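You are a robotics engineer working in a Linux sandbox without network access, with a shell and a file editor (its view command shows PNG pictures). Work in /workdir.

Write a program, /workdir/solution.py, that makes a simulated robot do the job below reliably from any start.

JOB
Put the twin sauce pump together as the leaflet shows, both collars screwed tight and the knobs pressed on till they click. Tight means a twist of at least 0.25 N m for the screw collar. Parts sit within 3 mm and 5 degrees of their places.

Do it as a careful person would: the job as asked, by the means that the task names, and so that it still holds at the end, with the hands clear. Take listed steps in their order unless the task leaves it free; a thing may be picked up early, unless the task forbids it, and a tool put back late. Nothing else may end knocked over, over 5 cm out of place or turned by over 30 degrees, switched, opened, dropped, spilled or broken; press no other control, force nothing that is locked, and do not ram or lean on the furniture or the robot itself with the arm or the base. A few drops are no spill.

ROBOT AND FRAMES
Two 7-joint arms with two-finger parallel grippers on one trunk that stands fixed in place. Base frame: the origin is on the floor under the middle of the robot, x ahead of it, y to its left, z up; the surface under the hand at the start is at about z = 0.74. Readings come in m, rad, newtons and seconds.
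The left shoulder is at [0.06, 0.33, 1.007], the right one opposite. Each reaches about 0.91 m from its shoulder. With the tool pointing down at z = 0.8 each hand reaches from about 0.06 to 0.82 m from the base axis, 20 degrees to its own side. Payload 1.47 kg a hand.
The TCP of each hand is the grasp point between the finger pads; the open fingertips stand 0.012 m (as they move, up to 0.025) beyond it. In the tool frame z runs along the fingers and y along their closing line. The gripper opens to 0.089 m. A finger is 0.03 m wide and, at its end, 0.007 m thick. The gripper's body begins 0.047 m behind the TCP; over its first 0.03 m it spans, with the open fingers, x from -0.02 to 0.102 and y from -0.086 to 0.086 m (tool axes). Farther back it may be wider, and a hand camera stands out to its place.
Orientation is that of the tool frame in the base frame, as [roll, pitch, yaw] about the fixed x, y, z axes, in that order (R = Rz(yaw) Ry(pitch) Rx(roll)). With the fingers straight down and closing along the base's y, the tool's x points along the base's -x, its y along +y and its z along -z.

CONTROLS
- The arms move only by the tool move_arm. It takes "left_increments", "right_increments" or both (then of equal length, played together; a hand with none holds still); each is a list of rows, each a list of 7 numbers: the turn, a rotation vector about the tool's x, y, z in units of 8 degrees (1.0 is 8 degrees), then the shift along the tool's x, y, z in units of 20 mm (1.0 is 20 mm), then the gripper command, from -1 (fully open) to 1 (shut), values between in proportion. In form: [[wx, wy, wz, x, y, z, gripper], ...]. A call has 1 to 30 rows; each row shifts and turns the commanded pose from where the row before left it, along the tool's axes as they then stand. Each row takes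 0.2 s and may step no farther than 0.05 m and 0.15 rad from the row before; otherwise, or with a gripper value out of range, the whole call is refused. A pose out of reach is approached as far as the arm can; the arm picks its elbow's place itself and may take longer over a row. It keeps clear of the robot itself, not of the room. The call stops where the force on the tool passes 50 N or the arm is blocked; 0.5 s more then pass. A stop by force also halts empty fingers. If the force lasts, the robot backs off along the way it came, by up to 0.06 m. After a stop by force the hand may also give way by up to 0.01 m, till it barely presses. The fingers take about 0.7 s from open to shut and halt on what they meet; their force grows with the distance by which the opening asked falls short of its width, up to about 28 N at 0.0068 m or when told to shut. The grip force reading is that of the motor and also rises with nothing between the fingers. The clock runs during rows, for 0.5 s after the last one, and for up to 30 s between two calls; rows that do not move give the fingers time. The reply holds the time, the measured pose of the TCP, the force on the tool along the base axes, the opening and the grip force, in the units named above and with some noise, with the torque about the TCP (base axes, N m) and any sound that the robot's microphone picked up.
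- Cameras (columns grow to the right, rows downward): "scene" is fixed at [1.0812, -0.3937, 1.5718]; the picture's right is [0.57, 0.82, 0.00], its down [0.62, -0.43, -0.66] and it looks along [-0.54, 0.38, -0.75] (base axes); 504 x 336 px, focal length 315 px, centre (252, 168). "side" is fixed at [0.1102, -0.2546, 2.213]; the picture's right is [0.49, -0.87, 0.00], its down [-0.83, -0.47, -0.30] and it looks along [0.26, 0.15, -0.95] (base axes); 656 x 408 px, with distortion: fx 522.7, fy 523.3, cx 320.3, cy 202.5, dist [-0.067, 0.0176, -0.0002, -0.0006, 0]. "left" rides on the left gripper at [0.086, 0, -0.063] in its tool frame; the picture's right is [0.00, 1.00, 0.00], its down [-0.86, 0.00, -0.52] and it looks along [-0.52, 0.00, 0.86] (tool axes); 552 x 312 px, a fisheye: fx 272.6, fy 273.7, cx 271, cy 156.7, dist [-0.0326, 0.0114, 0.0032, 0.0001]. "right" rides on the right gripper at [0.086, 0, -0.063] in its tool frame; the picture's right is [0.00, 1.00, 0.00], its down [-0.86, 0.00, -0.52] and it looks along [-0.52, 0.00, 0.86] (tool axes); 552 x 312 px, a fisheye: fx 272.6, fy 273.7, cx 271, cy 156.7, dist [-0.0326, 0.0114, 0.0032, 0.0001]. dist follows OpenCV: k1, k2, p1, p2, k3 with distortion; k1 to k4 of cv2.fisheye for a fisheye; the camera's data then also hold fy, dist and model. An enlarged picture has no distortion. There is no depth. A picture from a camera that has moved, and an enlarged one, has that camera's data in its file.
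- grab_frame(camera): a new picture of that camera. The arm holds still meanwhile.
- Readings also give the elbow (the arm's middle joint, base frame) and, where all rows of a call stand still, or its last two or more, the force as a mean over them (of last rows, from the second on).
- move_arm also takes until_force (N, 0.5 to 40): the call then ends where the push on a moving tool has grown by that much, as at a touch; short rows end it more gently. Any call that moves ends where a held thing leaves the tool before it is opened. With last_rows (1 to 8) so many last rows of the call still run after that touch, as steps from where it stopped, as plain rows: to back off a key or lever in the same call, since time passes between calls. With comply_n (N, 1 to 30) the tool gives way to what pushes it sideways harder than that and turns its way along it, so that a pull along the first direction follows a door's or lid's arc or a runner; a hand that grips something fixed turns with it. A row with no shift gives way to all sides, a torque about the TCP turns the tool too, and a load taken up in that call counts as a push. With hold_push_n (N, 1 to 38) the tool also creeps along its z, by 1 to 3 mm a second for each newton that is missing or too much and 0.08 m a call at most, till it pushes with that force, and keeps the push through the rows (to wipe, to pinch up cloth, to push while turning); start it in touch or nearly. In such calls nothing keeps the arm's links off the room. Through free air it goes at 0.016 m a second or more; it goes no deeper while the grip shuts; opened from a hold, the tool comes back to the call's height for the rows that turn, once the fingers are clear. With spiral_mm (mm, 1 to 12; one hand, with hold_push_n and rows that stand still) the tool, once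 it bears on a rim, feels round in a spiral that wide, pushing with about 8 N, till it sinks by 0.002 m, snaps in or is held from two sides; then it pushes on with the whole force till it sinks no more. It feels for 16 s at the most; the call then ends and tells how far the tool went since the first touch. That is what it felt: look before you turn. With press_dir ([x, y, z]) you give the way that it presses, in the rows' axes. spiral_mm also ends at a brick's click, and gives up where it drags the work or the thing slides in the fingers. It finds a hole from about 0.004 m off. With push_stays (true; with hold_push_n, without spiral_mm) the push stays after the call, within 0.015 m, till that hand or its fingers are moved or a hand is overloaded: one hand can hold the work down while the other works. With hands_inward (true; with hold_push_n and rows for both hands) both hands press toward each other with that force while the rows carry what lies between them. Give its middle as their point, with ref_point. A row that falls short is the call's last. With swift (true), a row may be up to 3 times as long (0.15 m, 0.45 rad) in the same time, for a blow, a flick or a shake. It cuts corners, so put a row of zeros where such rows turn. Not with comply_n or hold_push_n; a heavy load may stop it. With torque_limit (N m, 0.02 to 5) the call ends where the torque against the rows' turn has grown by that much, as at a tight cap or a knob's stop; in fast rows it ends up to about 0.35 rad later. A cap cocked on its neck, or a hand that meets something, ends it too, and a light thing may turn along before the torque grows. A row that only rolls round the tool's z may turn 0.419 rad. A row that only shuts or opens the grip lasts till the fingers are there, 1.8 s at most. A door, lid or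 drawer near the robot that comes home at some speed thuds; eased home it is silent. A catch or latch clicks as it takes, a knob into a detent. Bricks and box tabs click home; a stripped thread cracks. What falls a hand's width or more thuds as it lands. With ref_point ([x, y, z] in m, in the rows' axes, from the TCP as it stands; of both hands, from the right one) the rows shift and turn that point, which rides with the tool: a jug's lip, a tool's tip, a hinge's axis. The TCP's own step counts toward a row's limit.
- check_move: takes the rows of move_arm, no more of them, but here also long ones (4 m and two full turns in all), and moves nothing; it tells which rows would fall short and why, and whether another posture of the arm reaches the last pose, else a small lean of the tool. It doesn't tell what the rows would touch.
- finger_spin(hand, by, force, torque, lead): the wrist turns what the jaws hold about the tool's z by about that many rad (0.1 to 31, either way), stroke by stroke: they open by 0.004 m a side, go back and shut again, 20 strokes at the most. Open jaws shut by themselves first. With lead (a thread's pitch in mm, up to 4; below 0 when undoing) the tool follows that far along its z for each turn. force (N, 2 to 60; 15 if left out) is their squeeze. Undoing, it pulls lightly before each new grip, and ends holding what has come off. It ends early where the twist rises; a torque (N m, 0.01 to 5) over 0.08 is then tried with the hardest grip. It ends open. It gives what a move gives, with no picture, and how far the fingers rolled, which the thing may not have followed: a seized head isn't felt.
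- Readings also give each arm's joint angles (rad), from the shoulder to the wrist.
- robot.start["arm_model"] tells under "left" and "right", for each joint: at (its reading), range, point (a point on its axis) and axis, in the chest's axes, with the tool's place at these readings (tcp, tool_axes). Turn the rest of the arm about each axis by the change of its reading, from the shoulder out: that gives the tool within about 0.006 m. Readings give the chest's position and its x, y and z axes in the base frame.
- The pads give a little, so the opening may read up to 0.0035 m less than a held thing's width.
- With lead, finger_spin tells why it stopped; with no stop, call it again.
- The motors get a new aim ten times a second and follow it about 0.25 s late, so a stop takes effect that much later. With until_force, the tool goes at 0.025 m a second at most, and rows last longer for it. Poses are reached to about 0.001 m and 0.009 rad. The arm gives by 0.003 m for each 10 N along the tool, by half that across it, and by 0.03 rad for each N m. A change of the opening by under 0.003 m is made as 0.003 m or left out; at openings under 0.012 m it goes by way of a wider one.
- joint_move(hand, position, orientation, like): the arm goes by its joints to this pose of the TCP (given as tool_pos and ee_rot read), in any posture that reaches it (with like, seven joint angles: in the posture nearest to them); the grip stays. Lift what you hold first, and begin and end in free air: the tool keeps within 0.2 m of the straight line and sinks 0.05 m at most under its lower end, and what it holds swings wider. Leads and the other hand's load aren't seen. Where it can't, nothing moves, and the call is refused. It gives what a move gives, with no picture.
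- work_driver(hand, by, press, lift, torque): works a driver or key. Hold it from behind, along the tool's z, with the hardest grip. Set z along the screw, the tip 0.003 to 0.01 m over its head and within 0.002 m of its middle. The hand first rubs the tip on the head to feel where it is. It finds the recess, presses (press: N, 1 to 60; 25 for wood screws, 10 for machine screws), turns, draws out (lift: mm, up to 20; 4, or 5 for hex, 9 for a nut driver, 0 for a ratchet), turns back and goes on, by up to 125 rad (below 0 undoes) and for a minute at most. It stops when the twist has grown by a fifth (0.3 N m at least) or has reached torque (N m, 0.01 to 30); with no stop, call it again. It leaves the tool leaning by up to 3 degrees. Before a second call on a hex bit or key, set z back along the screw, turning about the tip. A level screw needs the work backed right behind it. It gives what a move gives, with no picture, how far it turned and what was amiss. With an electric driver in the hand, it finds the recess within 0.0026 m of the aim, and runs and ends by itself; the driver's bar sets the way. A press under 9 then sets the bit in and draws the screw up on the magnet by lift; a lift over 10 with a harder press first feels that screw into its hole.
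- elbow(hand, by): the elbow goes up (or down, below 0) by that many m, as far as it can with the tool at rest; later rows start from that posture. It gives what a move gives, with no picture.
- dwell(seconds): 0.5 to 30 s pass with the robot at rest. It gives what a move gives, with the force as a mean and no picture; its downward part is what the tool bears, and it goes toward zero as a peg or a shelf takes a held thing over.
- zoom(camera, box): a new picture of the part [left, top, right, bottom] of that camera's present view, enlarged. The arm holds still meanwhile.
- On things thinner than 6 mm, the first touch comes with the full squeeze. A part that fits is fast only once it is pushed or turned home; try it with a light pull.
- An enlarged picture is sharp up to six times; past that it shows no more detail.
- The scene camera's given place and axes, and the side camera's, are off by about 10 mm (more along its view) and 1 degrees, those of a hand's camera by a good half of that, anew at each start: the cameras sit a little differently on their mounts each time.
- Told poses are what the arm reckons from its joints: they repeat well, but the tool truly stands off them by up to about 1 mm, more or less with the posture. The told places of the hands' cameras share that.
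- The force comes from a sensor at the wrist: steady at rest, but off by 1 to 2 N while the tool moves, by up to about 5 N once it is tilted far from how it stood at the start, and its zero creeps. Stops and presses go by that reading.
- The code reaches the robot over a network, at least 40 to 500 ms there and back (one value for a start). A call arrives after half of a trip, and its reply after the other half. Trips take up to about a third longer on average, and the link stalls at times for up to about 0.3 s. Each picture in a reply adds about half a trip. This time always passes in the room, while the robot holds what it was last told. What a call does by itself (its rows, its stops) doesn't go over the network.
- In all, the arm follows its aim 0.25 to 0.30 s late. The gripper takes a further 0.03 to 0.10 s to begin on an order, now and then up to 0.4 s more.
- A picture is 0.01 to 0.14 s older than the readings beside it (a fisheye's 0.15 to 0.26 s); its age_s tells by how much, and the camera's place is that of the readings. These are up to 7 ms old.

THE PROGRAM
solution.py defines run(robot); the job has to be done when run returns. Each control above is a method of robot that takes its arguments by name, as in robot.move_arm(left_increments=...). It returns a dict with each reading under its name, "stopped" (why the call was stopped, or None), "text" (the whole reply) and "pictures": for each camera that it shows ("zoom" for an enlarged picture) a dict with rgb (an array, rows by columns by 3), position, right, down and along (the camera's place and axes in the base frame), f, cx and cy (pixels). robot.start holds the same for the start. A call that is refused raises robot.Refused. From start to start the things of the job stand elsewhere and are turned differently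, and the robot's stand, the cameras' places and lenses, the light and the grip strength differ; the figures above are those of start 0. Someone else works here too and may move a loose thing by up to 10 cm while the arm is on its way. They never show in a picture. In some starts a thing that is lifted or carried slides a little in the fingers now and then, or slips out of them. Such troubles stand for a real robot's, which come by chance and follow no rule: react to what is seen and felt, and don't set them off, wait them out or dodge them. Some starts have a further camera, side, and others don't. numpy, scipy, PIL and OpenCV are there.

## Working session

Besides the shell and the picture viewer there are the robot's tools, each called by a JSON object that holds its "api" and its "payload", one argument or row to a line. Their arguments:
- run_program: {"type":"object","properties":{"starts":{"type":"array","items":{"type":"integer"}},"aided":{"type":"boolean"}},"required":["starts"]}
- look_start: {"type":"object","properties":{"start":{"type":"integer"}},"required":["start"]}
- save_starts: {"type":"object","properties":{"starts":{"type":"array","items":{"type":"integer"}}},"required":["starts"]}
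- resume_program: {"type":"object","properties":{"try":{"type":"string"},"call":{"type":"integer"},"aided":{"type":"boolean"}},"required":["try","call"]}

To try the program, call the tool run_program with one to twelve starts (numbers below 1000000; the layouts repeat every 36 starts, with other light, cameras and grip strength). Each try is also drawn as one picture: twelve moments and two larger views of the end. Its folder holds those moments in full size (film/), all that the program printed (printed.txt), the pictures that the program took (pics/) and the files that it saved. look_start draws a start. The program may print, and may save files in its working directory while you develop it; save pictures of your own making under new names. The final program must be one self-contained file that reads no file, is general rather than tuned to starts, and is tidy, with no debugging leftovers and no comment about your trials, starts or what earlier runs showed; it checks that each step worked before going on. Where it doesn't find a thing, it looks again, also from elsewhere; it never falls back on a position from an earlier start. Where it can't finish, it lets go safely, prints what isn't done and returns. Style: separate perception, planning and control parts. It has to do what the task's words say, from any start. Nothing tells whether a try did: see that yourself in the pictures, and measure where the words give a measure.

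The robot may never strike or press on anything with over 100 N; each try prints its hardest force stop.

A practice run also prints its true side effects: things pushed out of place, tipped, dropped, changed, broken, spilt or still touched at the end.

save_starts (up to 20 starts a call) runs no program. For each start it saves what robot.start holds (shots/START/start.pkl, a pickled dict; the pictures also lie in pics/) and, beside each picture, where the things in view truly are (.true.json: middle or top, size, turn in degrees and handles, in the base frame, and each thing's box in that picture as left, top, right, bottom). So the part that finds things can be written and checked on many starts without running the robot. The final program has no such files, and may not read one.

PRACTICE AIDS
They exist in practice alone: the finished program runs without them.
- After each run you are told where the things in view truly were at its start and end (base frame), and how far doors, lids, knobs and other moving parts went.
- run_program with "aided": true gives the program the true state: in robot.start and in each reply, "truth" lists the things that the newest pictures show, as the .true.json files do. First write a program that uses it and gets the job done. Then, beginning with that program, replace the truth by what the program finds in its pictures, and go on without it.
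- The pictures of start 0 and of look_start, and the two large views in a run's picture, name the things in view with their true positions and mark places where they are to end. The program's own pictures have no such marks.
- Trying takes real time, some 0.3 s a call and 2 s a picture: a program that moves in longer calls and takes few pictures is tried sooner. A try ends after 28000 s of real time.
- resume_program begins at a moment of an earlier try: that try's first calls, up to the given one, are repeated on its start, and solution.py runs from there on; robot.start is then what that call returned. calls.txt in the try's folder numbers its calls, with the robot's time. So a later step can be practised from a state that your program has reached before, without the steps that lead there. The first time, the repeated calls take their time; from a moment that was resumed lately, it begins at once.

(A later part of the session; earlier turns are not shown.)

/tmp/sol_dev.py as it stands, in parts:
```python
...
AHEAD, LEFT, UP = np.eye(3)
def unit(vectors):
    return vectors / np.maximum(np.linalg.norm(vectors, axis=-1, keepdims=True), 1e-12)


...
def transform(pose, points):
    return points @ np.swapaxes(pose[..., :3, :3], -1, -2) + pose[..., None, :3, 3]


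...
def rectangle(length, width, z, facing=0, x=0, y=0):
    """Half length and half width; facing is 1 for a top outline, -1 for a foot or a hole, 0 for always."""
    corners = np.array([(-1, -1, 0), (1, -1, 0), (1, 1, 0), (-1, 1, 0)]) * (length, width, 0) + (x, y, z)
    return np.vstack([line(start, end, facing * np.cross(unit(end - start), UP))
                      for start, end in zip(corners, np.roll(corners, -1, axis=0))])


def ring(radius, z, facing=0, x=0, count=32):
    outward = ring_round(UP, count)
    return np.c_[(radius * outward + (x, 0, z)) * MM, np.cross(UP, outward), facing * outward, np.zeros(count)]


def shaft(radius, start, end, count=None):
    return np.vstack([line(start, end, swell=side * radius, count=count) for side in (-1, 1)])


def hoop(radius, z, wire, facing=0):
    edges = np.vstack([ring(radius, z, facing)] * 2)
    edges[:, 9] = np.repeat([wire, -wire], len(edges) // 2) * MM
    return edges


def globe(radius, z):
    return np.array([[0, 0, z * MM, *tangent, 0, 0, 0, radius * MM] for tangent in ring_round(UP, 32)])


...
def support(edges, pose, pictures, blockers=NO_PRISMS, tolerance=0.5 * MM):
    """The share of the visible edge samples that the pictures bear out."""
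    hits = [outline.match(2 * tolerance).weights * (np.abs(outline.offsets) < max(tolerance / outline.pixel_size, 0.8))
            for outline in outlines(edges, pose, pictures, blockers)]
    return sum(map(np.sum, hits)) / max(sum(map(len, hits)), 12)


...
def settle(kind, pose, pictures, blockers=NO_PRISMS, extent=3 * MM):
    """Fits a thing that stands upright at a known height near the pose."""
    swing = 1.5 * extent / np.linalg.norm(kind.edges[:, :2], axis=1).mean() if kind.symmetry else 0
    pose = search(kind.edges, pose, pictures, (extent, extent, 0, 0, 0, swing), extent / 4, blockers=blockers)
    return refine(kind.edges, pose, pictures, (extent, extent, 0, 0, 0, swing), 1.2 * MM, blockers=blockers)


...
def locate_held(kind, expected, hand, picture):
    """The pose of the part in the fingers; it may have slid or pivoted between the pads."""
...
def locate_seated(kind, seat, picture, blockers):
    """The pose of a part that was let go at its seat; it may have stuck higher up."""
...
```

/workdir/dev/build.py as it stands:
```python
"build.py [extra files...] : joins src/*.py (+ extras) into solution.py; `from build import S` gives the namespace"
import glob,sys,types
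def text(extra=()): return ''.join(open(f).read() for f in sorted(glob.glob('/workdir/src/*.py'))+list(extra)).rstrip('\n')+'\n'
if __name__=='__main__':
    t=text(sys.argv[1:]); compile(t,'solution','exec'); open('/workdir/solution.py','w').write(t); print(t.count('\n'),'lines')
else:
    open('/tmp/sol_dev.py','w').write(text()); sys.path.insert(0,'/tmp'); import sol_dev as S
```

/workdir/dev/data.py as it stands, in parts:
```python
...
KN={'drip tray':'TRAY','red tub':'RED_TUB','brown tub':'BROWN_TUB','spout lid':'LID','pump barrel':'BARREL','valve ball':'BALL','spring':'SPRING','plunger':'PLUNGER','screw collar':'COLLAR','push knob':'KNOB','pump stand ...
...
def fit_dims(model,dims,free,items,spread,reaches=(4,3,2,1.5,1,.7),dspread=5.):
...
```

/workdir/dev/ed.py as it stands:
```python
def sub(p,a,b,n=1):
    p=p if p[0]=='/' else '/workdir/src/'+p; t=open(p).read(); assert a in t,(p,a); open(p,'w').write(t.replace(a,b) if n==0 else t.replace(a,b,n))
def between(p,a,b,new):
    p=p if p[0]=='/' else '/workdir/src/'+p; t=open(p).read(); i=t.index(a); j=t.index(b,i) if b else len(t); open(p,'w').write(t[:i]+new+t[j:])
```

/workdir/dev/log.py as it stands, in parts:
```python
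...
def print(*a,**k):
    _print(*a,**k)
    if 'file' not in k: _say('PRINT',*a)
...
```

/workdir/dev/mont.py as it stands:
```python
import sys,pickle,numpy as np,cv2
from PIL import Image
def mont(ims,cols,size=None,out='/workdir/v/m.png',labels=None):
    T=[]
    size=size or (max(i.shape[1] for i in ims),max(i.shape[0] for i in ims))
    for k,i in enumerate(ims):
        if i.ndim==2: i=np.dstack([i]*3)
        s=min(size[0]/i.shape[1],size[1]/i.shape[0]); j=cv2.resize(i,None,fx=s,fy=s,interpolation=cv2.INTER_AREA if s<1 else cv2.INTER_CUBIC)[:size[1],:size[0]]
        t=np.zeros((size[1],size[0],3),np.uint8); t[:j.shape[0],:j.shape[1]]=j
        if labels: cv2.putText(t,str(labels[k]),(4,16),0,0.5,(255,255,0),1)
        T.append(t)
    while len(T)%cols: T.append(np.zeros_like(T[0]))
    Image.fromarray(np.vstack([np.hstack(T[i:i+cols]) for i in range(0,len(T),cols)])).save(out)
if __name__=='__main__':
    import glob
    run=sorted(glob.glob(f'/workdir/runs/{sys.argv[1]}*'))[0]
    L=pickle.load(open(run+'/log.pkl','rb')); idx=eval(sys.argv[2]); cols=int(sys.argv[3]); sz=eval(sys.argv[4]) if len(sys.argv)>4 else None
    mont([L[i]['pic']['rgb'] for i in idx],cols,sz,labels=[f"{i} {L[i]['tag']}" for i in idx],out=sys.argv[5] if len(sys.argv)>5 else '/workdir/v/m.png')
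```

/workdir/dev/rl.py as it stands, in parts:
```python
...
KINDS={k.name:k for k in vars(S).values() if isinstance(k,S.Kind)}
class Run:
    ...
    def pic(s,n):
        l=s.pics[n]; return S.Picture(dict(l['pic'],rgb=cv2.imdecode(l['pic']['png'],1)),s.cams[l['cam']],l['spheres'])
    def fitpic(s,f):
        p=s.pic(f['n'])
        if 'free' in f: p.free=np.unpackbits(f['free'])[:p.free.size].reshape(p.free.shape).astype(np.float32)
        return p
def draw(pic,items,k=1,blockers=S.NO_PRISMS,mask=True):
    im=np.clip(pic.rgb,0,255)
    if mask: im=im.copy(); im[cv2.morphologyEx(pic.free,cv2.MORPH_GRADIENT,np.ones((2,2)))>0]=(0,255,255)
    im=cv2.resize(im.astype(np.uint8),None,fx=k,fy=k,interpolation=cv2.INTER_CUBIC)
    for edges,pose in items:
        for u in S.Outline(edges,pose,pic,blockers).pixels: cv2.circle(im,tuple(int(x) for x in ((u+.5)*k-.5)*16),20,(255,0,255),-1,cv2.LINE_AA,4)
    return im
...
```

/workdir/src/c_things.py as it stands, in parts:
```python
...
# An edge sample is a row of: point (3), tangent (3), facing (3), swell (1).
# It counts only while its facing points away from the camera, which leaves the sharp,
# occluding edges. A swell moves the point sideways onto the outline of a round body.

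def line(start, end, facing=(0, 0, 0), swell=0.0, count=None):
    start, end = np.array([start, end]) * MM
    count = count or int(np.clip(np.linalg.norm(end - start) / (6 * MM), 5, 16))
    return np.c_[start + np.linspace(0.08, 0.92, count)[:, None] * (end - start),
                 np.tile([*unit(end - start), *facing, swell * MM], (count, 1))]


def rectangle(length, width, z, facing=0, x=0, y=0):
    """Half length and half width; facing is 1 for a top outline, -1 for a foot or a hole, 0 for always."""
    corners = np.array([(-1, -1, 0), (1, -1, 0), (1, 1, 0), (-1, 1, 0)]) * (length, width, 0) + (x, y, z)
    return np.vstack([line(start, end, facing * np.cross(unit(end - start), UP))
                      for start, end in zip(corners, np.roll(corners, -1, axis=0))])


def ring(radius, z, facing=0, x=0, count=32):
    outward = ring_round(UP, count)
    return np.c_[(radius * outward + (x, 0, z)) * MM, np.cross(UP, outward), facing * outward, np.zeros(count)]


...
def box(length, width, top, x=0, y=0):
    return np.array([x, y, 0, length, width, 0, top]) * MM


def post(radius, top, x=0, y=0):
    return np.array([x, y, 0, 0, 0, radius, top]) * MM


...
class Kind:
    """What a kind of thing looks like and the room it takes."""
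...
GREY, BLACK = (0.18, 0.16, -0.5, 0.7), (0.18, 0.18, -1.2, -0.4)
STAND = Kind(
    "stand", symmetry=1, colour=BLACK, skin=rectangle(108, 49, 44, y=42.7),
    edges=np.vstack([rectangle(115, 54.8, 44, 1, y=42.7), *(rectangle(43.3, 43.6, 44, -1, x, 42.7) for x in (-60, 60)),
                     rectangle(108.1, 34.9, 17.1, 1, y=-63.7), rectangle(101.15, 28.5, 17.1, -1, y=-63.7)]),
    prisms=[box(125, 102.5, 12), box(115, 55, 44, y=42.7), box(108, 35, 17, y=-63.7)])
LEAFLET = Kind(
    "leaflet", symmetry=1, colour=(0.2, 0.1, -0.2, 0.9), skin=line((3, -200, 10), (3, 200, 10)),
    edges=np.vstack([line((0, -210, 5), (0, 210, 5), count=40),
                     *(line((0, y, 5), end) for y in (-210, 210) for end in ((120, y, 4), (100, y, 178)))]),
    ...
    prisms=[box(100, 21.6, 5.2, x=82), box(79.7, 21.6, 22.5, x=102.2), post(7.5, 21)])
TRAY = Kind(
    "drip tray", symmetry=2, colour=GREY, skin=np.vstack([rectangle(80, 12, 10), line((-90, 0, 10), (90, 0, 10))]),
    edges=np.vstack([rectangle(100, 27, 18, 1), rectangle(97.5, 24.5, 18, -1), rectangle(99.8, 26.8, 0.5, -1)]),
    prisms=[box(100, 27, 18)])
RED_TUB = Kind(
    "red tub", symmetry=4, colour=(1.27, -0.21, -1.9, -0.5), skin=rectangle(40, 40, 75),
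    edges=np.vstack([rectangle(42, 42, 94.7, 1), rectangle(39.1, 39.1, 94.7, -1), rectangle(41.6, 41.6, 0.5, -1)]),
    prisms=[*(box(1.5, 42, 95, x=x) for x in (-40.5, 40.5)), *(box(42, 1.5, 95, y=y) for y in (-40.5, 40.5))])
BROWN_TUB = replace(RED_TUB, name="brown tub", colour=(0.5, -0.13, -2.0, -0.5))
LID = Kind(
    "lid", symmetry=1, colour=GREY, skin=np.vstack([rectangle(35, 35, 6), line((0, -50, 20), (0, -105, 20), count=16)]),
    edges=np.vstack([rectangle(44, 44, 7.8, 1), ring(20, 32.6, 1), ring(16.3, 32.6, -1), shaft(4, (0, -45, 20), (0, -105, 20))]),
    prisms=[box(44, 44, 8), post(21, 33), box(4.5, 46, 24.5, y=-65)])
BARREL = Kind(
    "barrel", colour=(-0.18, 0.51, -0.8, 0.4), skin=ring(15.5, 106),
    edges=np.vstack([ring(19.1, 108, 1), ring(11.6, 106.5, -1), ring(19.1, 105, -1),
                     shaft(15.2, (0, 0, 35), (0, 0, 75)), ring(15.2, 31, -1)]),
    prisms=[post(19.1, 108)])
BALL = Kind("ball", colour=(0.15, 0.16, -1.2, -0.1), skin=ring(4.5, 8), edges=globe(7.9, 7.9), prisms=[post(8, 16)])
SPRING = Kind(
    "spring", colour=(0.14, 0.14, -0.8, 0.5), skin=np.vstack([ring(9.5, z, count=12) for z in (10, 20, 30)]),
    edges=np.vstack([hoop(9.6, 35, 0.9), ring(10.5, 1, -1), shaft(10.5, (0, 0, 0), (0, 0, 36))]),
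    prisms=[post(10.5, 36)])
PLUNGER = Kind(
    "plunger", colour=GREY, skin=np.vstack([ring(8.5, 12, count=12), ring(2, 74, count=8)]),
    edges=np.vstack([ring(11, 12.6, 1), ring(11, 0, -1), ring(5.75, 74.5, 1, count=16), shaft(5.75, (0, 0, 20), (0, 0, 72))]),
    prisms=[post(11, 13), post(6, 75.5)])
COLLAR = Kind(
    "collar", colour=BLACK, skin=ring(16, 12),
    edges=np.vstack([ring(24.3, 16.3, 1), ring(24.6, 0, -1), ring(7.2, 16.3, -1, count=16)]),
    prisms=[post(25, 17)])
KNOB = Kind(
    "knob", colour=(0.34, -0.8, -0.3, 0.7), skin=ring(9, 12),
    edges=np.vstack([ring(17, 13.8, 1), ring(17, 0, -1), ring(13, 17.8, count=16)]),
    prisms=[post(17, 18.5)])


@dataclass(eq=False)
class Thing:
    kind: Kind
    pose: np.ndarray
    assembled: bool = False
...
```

View /workdir/v/m.png

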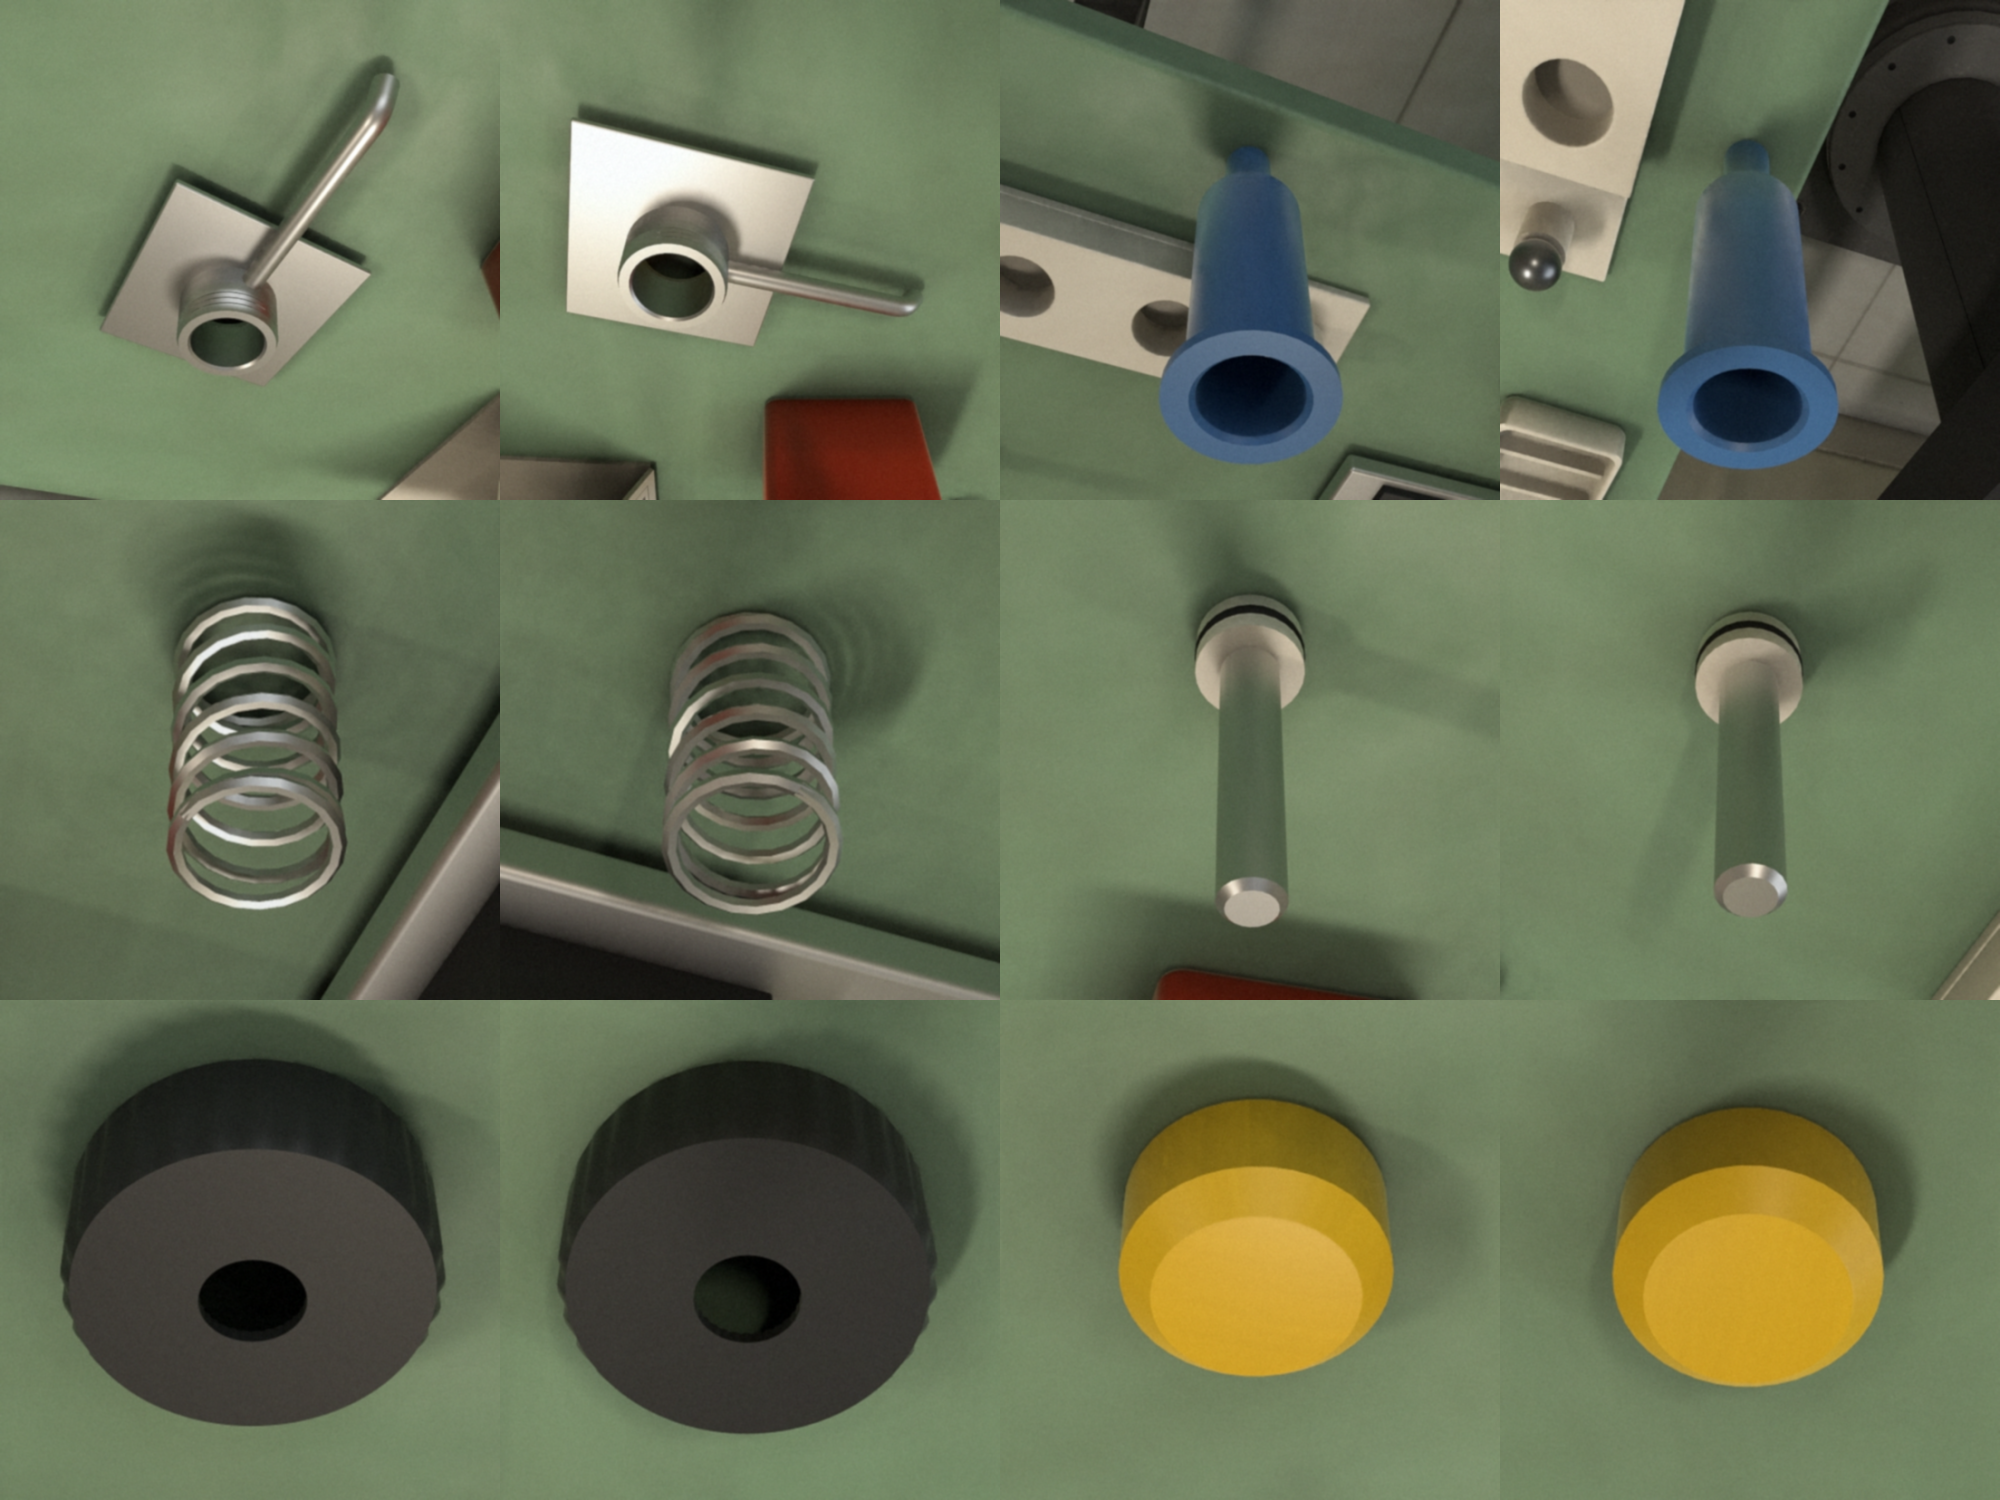

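```bash
cd /workdir/dev; cat > f2.py <<'E'
from rl import *
from data import fit_dims
from sol_dev import *
RR=[Run('017_start6'),Run('017_start3')]
def items(name): return [[l['pose'],[R.pic(n) for n in l['pics']]] for R in RR for l in R.log if l.get('study')==name]
V=np.vstack
M={
'lid':(lambda p,h,pf,hf,ro,ri,hn,hi,rs,zs,rb,zb:V([rectangle(p,p,h),rectangle(pf,pf,hf,-1),ring(ro,hn),ring(ri,hi,-1),shaft(rs,(0,-45,zs),(0,-98,zs),count=9),ring(rb,zb,-1)]),dict(p=44,h=7.8,pf=44,hf=5,ro=20,ri=16.5,hn=32.8,hi=32.6,rs=4.5,zs=17,rb=21,zb=8),['p','h','hf','ro','ri','hn','rs','zs','rb']),
'barrel':(lambda rf,h,rb,hb,rc,r,zs,rs,rt,hf:V([ring(rf,h),ring(rb,hb,1),ring(rc,h,-1),shaft(r,(0,0,38),(0,0,80),count=7),ring(rs,zs,-1),ring(rt,0,-1,count=16),ring(rf,hf,-1)]),dict(rf=19.1,h=108,rb=11.6,hb=106.5,rc=13,r=15.2,zs=31,rs=15.2,rt=7,hf=105),['rf','h','rb','hb','rc','r','zs','rt','hf']),
'spring':(lambda r,z,w,z0,ro:V([hoop(r,z,w),hoop(r,z0,w,-1),shaft(ro,(0,0,3),(0,0,33),count=6)]),dict(r=9.6,z=35,w=.9,z0=1,ro=10.4),['r','z','w','z0']),
'plunger':(lambda rp,hp,rf,rr,hr,rt,ht,z1,z2:V([ring(rp,hp),ring(rf,1,-1),ring(rr,hr,-1,count=16),ring(rt,ht,count=16),shaft(rr,(0,0,22),(0,0,70),count=8),ring(rp,z1,-1),ring(rp,z2,-1)]),dict(rp=11,hp=12.3,rf=11,rr=5.9,hr=73.3,rt=4.5,ht=75.3,z1=4.8,z2=8.3),['rp','hp','rf','rr','hr','rt','ht','z1','z2']),
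'collar':(lambda r,h,rf,rh:V([ring(r,h),ring(rf,0,-1),ring(rh,h,count=16)]),dict(r=24.3,h=16.3,rf=24.6,rh=7.2),['r','h','rf','rh']),
'knob':(lambda r,h,rf,rt,ht:V([ring(r,h),ring(rf,0,-1),ring(rt,ht)]),dict(r=17,h=13.8,rf=17,rt=13,ht=17.8),['r','h','rf','rt','ht']),
'ball':(lambda r,z:globe(r,z),dict(r=7.9,z=7.9),['r','z']),
'red tub':(lambda o,i,h,f,on,hn,i2,h2:V([rectangle(o,o,h,1),rectangle(i,i,h,-1),rectangle(f,f,.5,-1),rectangle(on,on,hn,-1),rectangle(i2,i2,h2,1)]),dict(o=42,i=39.1,h=94.7,f=41.6,on=42,hn=94.3,i2=39.1,h2=94.3),['o','i','h','f','hn','h2']),
}
import sys; ims=[]
for name in sys.argv[1:] or M:
    m,d,free=M[name]; it=items(name)
    if name=='red tub': it=it[1:]
    k=KINDS[name]
    for x in it: x[0]=settle(k,x[0],x[1])
    print(name,end=' '); D,P=fit_dims(m,d,free,it,[.002,.002,0,0,0,.02*(k.symmetry>0)],(1.5,1.2,1,.7,.5),2.)
    ims.append(draw(it[-1][1][0],[(m(**D),P[-1])],mask=False))
mont(ims,4,(500,500))
E
python3 f2.py
```

```text
lid {'p': 43.87, 'h': 8.97, 'hf': 9.22, 'ro': 20.03, 'ri': 15.75, 'hn': 33.56, 'rs': 3.66, 'zs': 16.6, 'rb': 20.63} med px 0.39 990 1170
barrel {'rf': 19.02, 'h': 108.14, 'rb': 11.45, 'hb': 106.95, 'rc': 12.16, 'r': 14.68, 'zs': 35.02, 'rt': 6.57, 'hf': 105.28} med px 0.79 792 883
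spring {'r': 9.69, 'z': 35.32, 'w': 0.72, 'z0': 1.8} med px 1.58 808 830
plunger {'rp': 10.98, 'hp': 12.07, 'rf': 10.74, 'rr': 6.02, 'hr': 73.76, 'rt': 4.47, 'ht': 75.35, 'z1': 5.12, 'z2': 7.96} med px 0.53 813 890
collar {'r': 24.08, 'h': 17.1, 'rf': 25.09, 'rh': 7.15} med px 0.96 440 464
knob {'r': 17.03, 'h': 14.21, 'rf': 16.72, 'rt': 13.01, 'ht': 18.33} med px 0.98 574 609
ball {'r': 7.9, 'z': 7.24} med px 0.89 237 256
red tub {'o': 41.97, 'i': 38.91, 'h': 94.54, 'f': 40.62, 'hn': 95.37, 'h2': 94.8} med px 0.36 401 455
```

View /workdir/v/m.png

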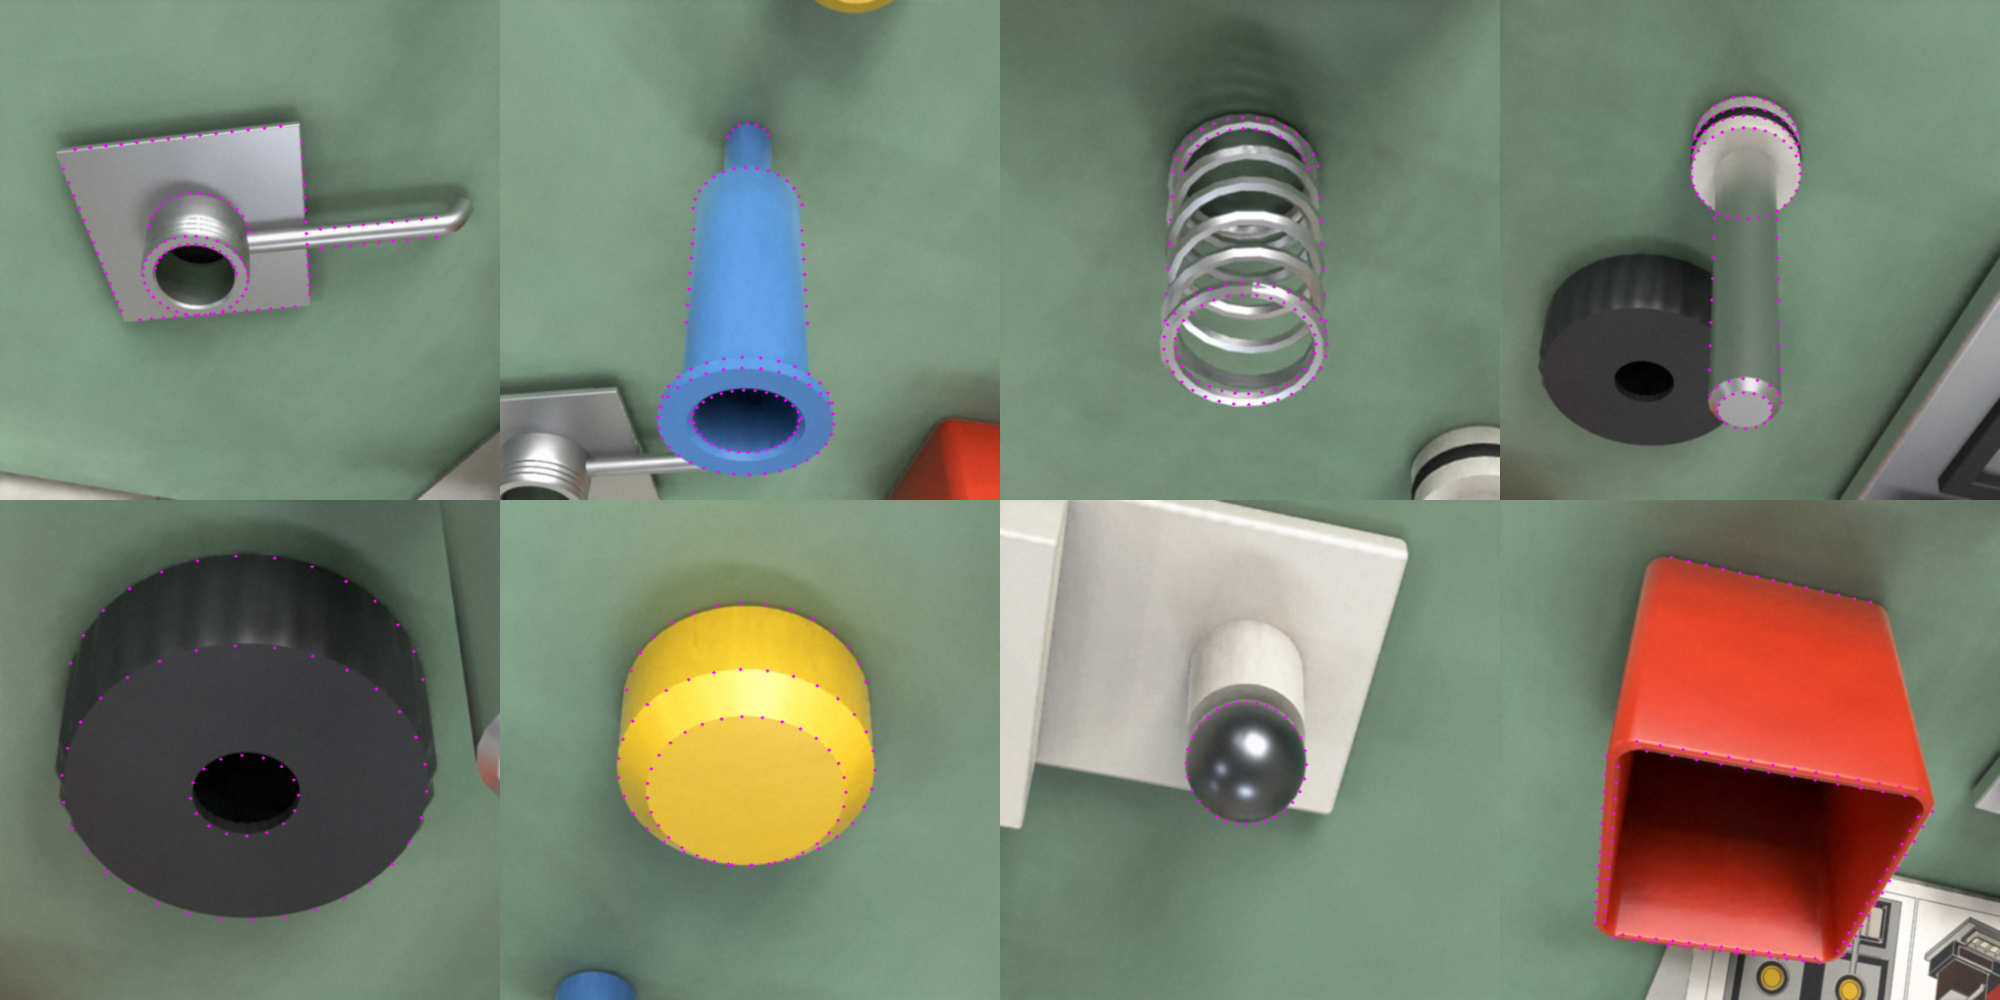

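```bash
cd /workdir/dev; cat > f3.py <<'E'
from rl import *
from data import fit_dims
from sol_dev import *
V=np.vstack; it=[]; tr=[]
for name in ('017_start6','017_start3','016_start1','016_start2','016_start22'):
    R=Run(name); l=[l for l in R.log if 'things' in l][0]; st=[p for n,p,a in l['things'] if n=='stand'][0]
    for side in R.cams:
        ns=[n for n,p in R.pics.items() if 0<n<64 and p['cam']==side][1:6]; it.append([st,[R.pic(n) for n in ns]])
    ty=[p for n,p,a in l['things'] if n=='drip tray'][0]; tr.append([ty,[R.pic(n) for n in l['pics']]+[R.pic(f['n']) for f in R.fits if f['kind']=='drip tray' and f['fit']=='confirm']])
def stand(l,w,h,bl,bw,z,rl,rw,rh,il,iw,pl,pw,pz): return V([rectangle(l,w,h,y=42.7),rectangle(l,w,z,-1,y=42.7),*(rectangle(bl,bw,zz,f,x,42.7) for x in (-60,60) for zz,f in((h,0),(z,1))),rectangle(rl,rw,rh,y=-63.7),rectangle(il,iw,rh,y=-63.7),rectangle(pl,pw,pz)])
D,P=fit_dims(stand,dict(l=115,w=54.8,h=44,bl=43.3,bw=43.6,z=12,rl=108.1,rw=34.9,rh=17.1,il=101.15,iw=28.5,pl=124,pw=101.5,pz=11),['l','w','h','bl','bw','z','rl','rw','rh','il','iw','pl','pw','pz'],it,[.002,.002,.0005,0,0,.01],(1.5,1,.7,.5),1.)
def tray(l,w,h,li,wi,fl,fw): return V([rectangle(l,w,h),rectangle(li,wi,h,-1),rectangle(fl,fw,.5,-1)])
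D2,P2=fit_dims(tray,dict(l=100,w=27,h=18,li=97.5,wi=24.5,fl=99.8,fw=26.8),['l','w','h','li','wi','fl','fw'],tr,[.002,.002,0,0,0,.01],(1.5,1,.7,.5),1.)
mont([draw(it[0][1][2],[(stand(**D),P[0])],2,mask=False),draw(it[5][1][3],[(stand(**D),P[5])],2,mask=False)],2,(950,950))
E
python3 f3.py
```

```text
{'l': 114.98, 'w': 54.99, 'h': 44.19, 'bl': 43.45, 'bw': 43.3, 'z': 12.77, 'rl': 108.26, 'rw': 35.33, 'rh': 16.18, 'il': 100.67, 'iw': 28.59, 'pl': 124.28, 'pw': 100.89, 'pz': 10.98} med px 0.33 19905 21153
{'l': 100.1, 'w': 27.01, 'h': 17.99, 'li': 97.01, 'wi': 23.99, 'fl': 99.32, 'fw': 26.58} med px 0.49 2910 3086
```

View /workdir/v/m.png

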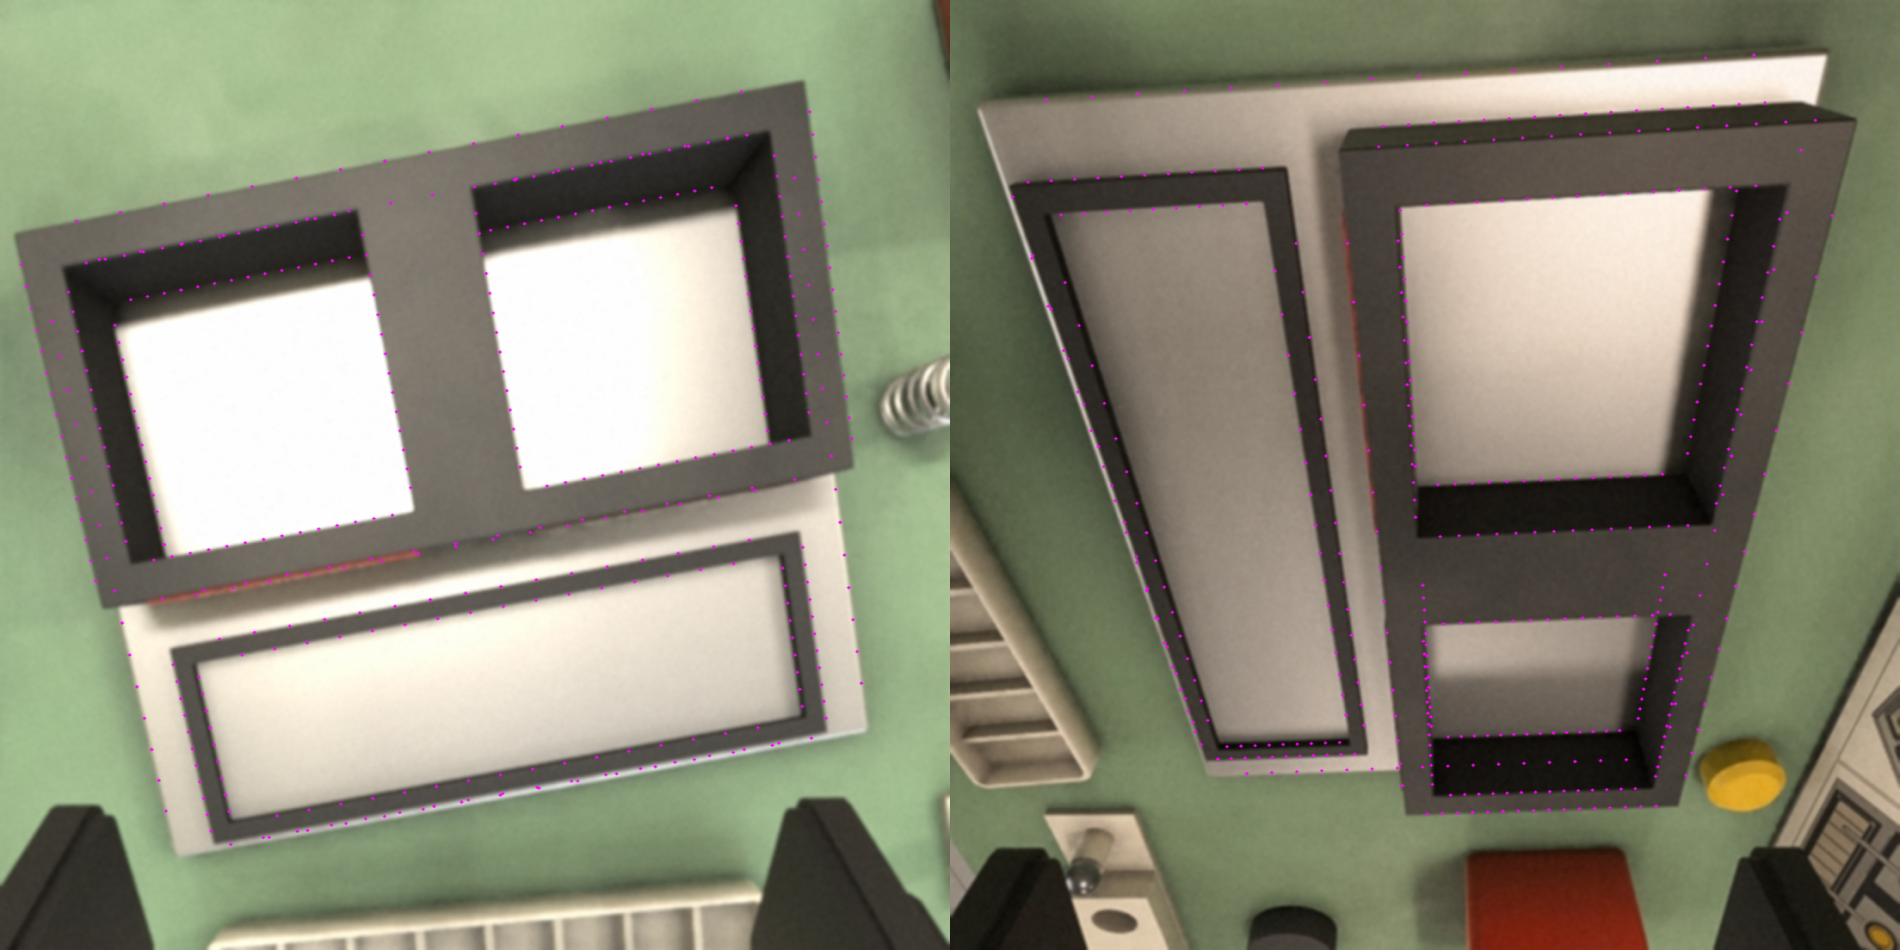

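```bash
cd /workdir/dev; python3 - <<'E'
from ed import *
between('c_things.py','def rectangle(','def ring(','''def rectangle(length, width, z, facing=0, x=0, y=0, rounding=0.0):
    """Half length and half width; facing is 1 to show the far side, -1 the near side, 0 both."""
    corners = np.array([(-1, -1, 0), (1, -1, 0), (1, 1, 0), (-1, 1, 0)]) * (length, width, 0) + (x, y, z)
    return np.vstack([line(start, end, facing * np.cross(unit(end - start), UP), facing * rounding)
                      for start, end in zip(corners, np.roll(corners, -1, axis=0))])


''')
between('c_things.py','STAND = Kind(','LEAFLET = Kind(','''STAND = Kind(
    "stand", symmetry=1, colour=BLACK, skin=rectangle(108, 49, 44, y=42.7),
    edges=np.vstack([rectangle(115, 55, 44, y=42.7), rectangle(115, 55, 12, -1, y=42.7),
                     *(rectangle(43.4, 43.4, z, facing, x, 42.7) for x in (-60, 60) for z, facing in ((44, 0), (12, 1))),
                     *(rectangle(108.2, 35.1, z, facing, y=-63.7) for z, facing in ((17, 1), (12, -1))),
                     *(rectangle(101.2, 28.5, z, facing, y=-63.7) for z, facing in ((17, -1), (12, 1)))]),
    prisms=[box(125, 102.5, 12), box(115, 55, 44, y=42.7), box(108, 35, 17, y=-63.7)])
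''')
between('c_things.py','TRAY = Kind(','\n\n@dataclass(eq=False)\nclass Thing','''TRAY = Kind(
    "drip tray", symmetry=2, colour=GREY, skin=np.vstack([rectangle(80, 12, 10), line((-90, 0, 10), (90, 0, 10))]),
    edges=np.vstack([rectangle(100, 27, 17.8, 1), rectangle(97.3, 24.3, 18, -1), rectangle(98, 25, 2, -1, rounding=2)]),
    prisms=[box(100, 27, 18)])
RED_TUB = Kind(
    "red tub", symmetry=4, colour=(1.27, -0.21, -1.9, -0.5), skin=rectangle(40, 40, 75),
    edges=np.vstack([rectangle(41.9, 41.9, 94.6), rectangle(39.05, 39.05, 94.6), rectangle(39, 39, 3, -1, rounding=3)]),
    prisms=[*(box(1.5, 42, 95, x=x) for x in (-40.5, 40.5)), *(box(42, 1.5, 95, y=y) for y in (-40.5, 40.5))])
BROWN_TUB = replace(RED_TUB, name="brown tub", colour=(0.5, -0.13, -2.0, -0.5))
LID = Kind(
    "lid", symmetry=1, colour=GREY, skin=np.vstack([rectangle(35, 35, 6), line((0, -50, 17), (0, -105, 17), count=16)]),
    edges=np.vstack([rectangle(43.9, 43.9, 8), rectangle(44, 44, 5, -1), ring(20, 33), ring(16.1, 32.6),
                     shaft(4, (0, -45, 16.5), (0, -100, 16.5))]),
    prisms=[box(44, 44, 8), post(21, 33), box(4.2, 47, 21.5, y=-66)])
BARREL = Kind(
    "barrel", colour=(-0.18, 0.51, -0.8, 0.4), skin=ring(15.5, 106),
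    edges=np.vstack([ring(19, 108), ring(11.5, 106.6), ring(19, 105, -1), shaft(14.8, (0, 0, 38), (0, 0, 80)),
                     ring(15, 34.7, -1), ring(6.5, 0, -1, count=16)]),
    prisms=[post(19.1, 108)])
BALL = Kind("ball", colour=(0.15, 0.16, -1.2, -0.1), skin=ring(4.5, 8), edges=globe(7.95, 7.9), prisms=[post(8, 16)])
SPRING = Kind(
    "spring", colour=(0.14, 0.14, -0.8, 0.5), skin=np.vstack([ring(9.5, z, count=12) for z in (10, 20, 30)]),
    edges=np.vstack([hoop(9.7, 35.2, 0.8), hoop(9.7, 1, 0.8, -1), shaft(10.4, (0, 0, 0), (0, 0, 36))]),
    prisms=[post(10.5, 36)])
PLUNGER = Kind(
    "plunger", colour=GREY, skin=np.vstack([ring(8.5, 12, count=12), ring(2, 74, count=8)]),
    edges=np.vstack([ring(11, 12), ring(10.9, 1, -1), ring(11, 5, -1), ring(11, 7.9, -1),
                     ring(6, 73.6, -1, count=24), ring(4.5, 75.1, count=24), shaft(6, (0, 0, 22), (0, 0, 72))]),
    prisms=[post(11, 12.5), post(6, 75.5)])
COLLAR = Kind(
    "collar", colour=BLACK, skin=ring(16, 12),
    edges=np.vstack([ring(24.1, 16.6), ring(24.8, 0, -1), ring(7.15, 16.6, count=24)]),
    prisms=[post(25, 17)])
KNOB = Kind(
    "knob", colour=(0.34, -0.8, -0.3, 0.7), skin=ring(9, 12),
    edges=np.vstack([ring(17, 14), ring(16.9, 0, -1), ring(13, 18)]),
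    prisms=[post(17, 18.5)])
''')
sub('c_things.py','''# It counts only while its facing points away from the camera, which leaves the sharp,
# occluding edges. A swell''','''# It shows only while its facing does not point toward the camera.
# A swell''')
E
cat > t11.py <<'E'
"refit logged fits with current code, compare with truth"
from rl import *
from data import KN
import sys
CEN={S.STAND:(0,0,22),S.TRAY:(0,0,9),S.RED_TUB:(0,0,47.5),S.BROWN_TUB:(0,0,47.5),S.LID:(0,-33,16.3),S.BARREL:(0,0,54),S.BALL:(0,0,8),S.SPRING:(0,0,18),S.PLUNGER:(0,0,37.5),S.COLLAR:(0,0,8),S.KNOB:(0,0,9)}
for name in sys.argv[1:]:
    R=Run(name.replace('_','_start')); out=[]
    for f in R.fits:
        k=KINDS[f['kind']]; T=[t for t in R.calls[f['n']]['reply'].get('truth',[]) if getattr(S,KN[t['name']]) is k]; pic=R.fitpic(f); b=f.get('blockers',S.NO_PRISMS)
        if f['fit']=='held': pose=S.locate_held(k,f['prior'],f['hand'],pic)
        elif f['fit']=='seated': pose=S.locate_seated(k,f['prior'],pic,b)
        else: pose=S.settle(k,f['prior'],[pic],b,.006)
        p=S.transform(pose,np.array([CEN[k]])*.001)[0]
        if T:
            e=min((p-t['centre'] for t in T),key=np.linalg.norm)*1000
            out.append(f"{f['n']}{f['fit'][0]} {k.name[:3]} ({e[0]:.1f} {e[1]:.1f} {e[2]:.1f}) s{100*S.support(k.edges,pose,[pic],b):.0f}")
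    print(name,' | '.join(out))
E
python3 t11.py 016_2 016_22 016_1 016_0
```

```text
016_2 69c dri (-0.4 0.1 0.1) s96 | 77h dri (-0.4 0.7 0.2) s95 | 78c sta (-0.5 0.6 0.1) s83 | 84s dri (0.3 0.5 0.9) s98 | 87c red (-0.3 0.4 0.6) s78 | 94h red (-0.5 -0.3 1.0) s81 | 95c sta (-0.6 0.5 0.1) s75 | 116h red (-0.9 0.5 1.0) s81 | 117c sta (-1.0 0.6 0.1) s70 | 138h red (-0.8 -0.1 0.5) s80 | 139c sta (-0.7 0.4 0.1) s72
016_22 69c dri (-0.9 0.1 -0.8) s98 | 77h dri (-0.4 -0.3 -0.6) s81 | 78c sta (-0.1 -0.4 -0.8) s79 | 84s dri (-0.9 -0.2 -0.1) s98 | 87c red (-2.0 0.4 -0.3) s63 | 94h red (-0.7 -0.0 -0.2) s81 | 95c sta (-0.8 0.1 -0.8) s87 | 101s red (-0.8 0.1 0.2) s86 | 106c bro (0.2 -1.2 -0.3) s80 | 114h bro (-1.3 -1.3 0.4) s83 | 115c sta (-1.1 -2.0 -0.8) s64 | 121s bro (-0.5 -1.5 0.0) s92 | 124c lid (-0.5 -2.5 -0.5) s81 | 131h lid (-1.0 -1.0 1.1) s79 | 132c red (2.2 1.3 -0.3) s91
016_1 69c dri (0.6 -0.2 -0.1) s96 | 77h dri (1.6 -0.3 0.5) s93 | 78c sta (1.8 -0.8 -0.1) s81 | 84s dri (1.2 -0.4 0.5) s100 | 87c red (0.5 -1.2 0.4) s79 | 94h red (1.2 -0.4 0.4) s91 | 95c sta (0.6 -1.4 -0.1) s82 | 101s red (1.6 -0.9 0.3) s72 | 106c bro (-0.3 -1.4 0.4) s76 | 114h bro (-0.7 -0.5 -0.3) s86 | 115c sta (-1.0 -1.1 -0.1) s81 | 123s bro (-1.0 -0.4 0.9) s74 | 126c lid (-1.5 -0.9 0.2) s73 | 134h lid (-1.9 -1.1 0.7) s89 | 135c red (-0.2 -1.2 0.4) s57 | 156h lid (-1.3 -1.5 0.9) s83 | 157c red (-1.3 -1.5 0.4) s59 | 178h lid (-1.0 -0.9 0.4) s85 | 179c red (-0.1 -0.7 0.4) s65
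016_0 69c dri (-1.7 3.7 -0.2) s48 | 87c dri (-0.1 0.0 -0.2) s96 | 95h dri (-0.3 0.0 -0.3) s95 | 96c sta (-0.7 0.2 -0.2) s72 | 102s dri (-0.4 0.5 -0.9) s92 | 105c red (-0.6 0.8 0.3) s89 | 112h red (-0.4 0.4 0.7) s74 | 113c sta (-0.3 0.4 -0.2) s67 | 119s red (-0.3 0.4 0.9) s79 | 124c bro (-0.0 -0.1 0.3) s90 | 132h bro (-0.8 -0.3 0.5) s79 | 133c sta (-0.5 -0.3 -0.2) s87 | 141s bro (-0.1 0.3 0.7) s80 | 144c lid (0.2 -0.2 0.1) s65 | 163c lid (0.2 -0.2 0.1) s61 | 171h lid (0.9 0.2 -0.2) s64 | 172c red (-0.6 0.3 0.3) s0
```

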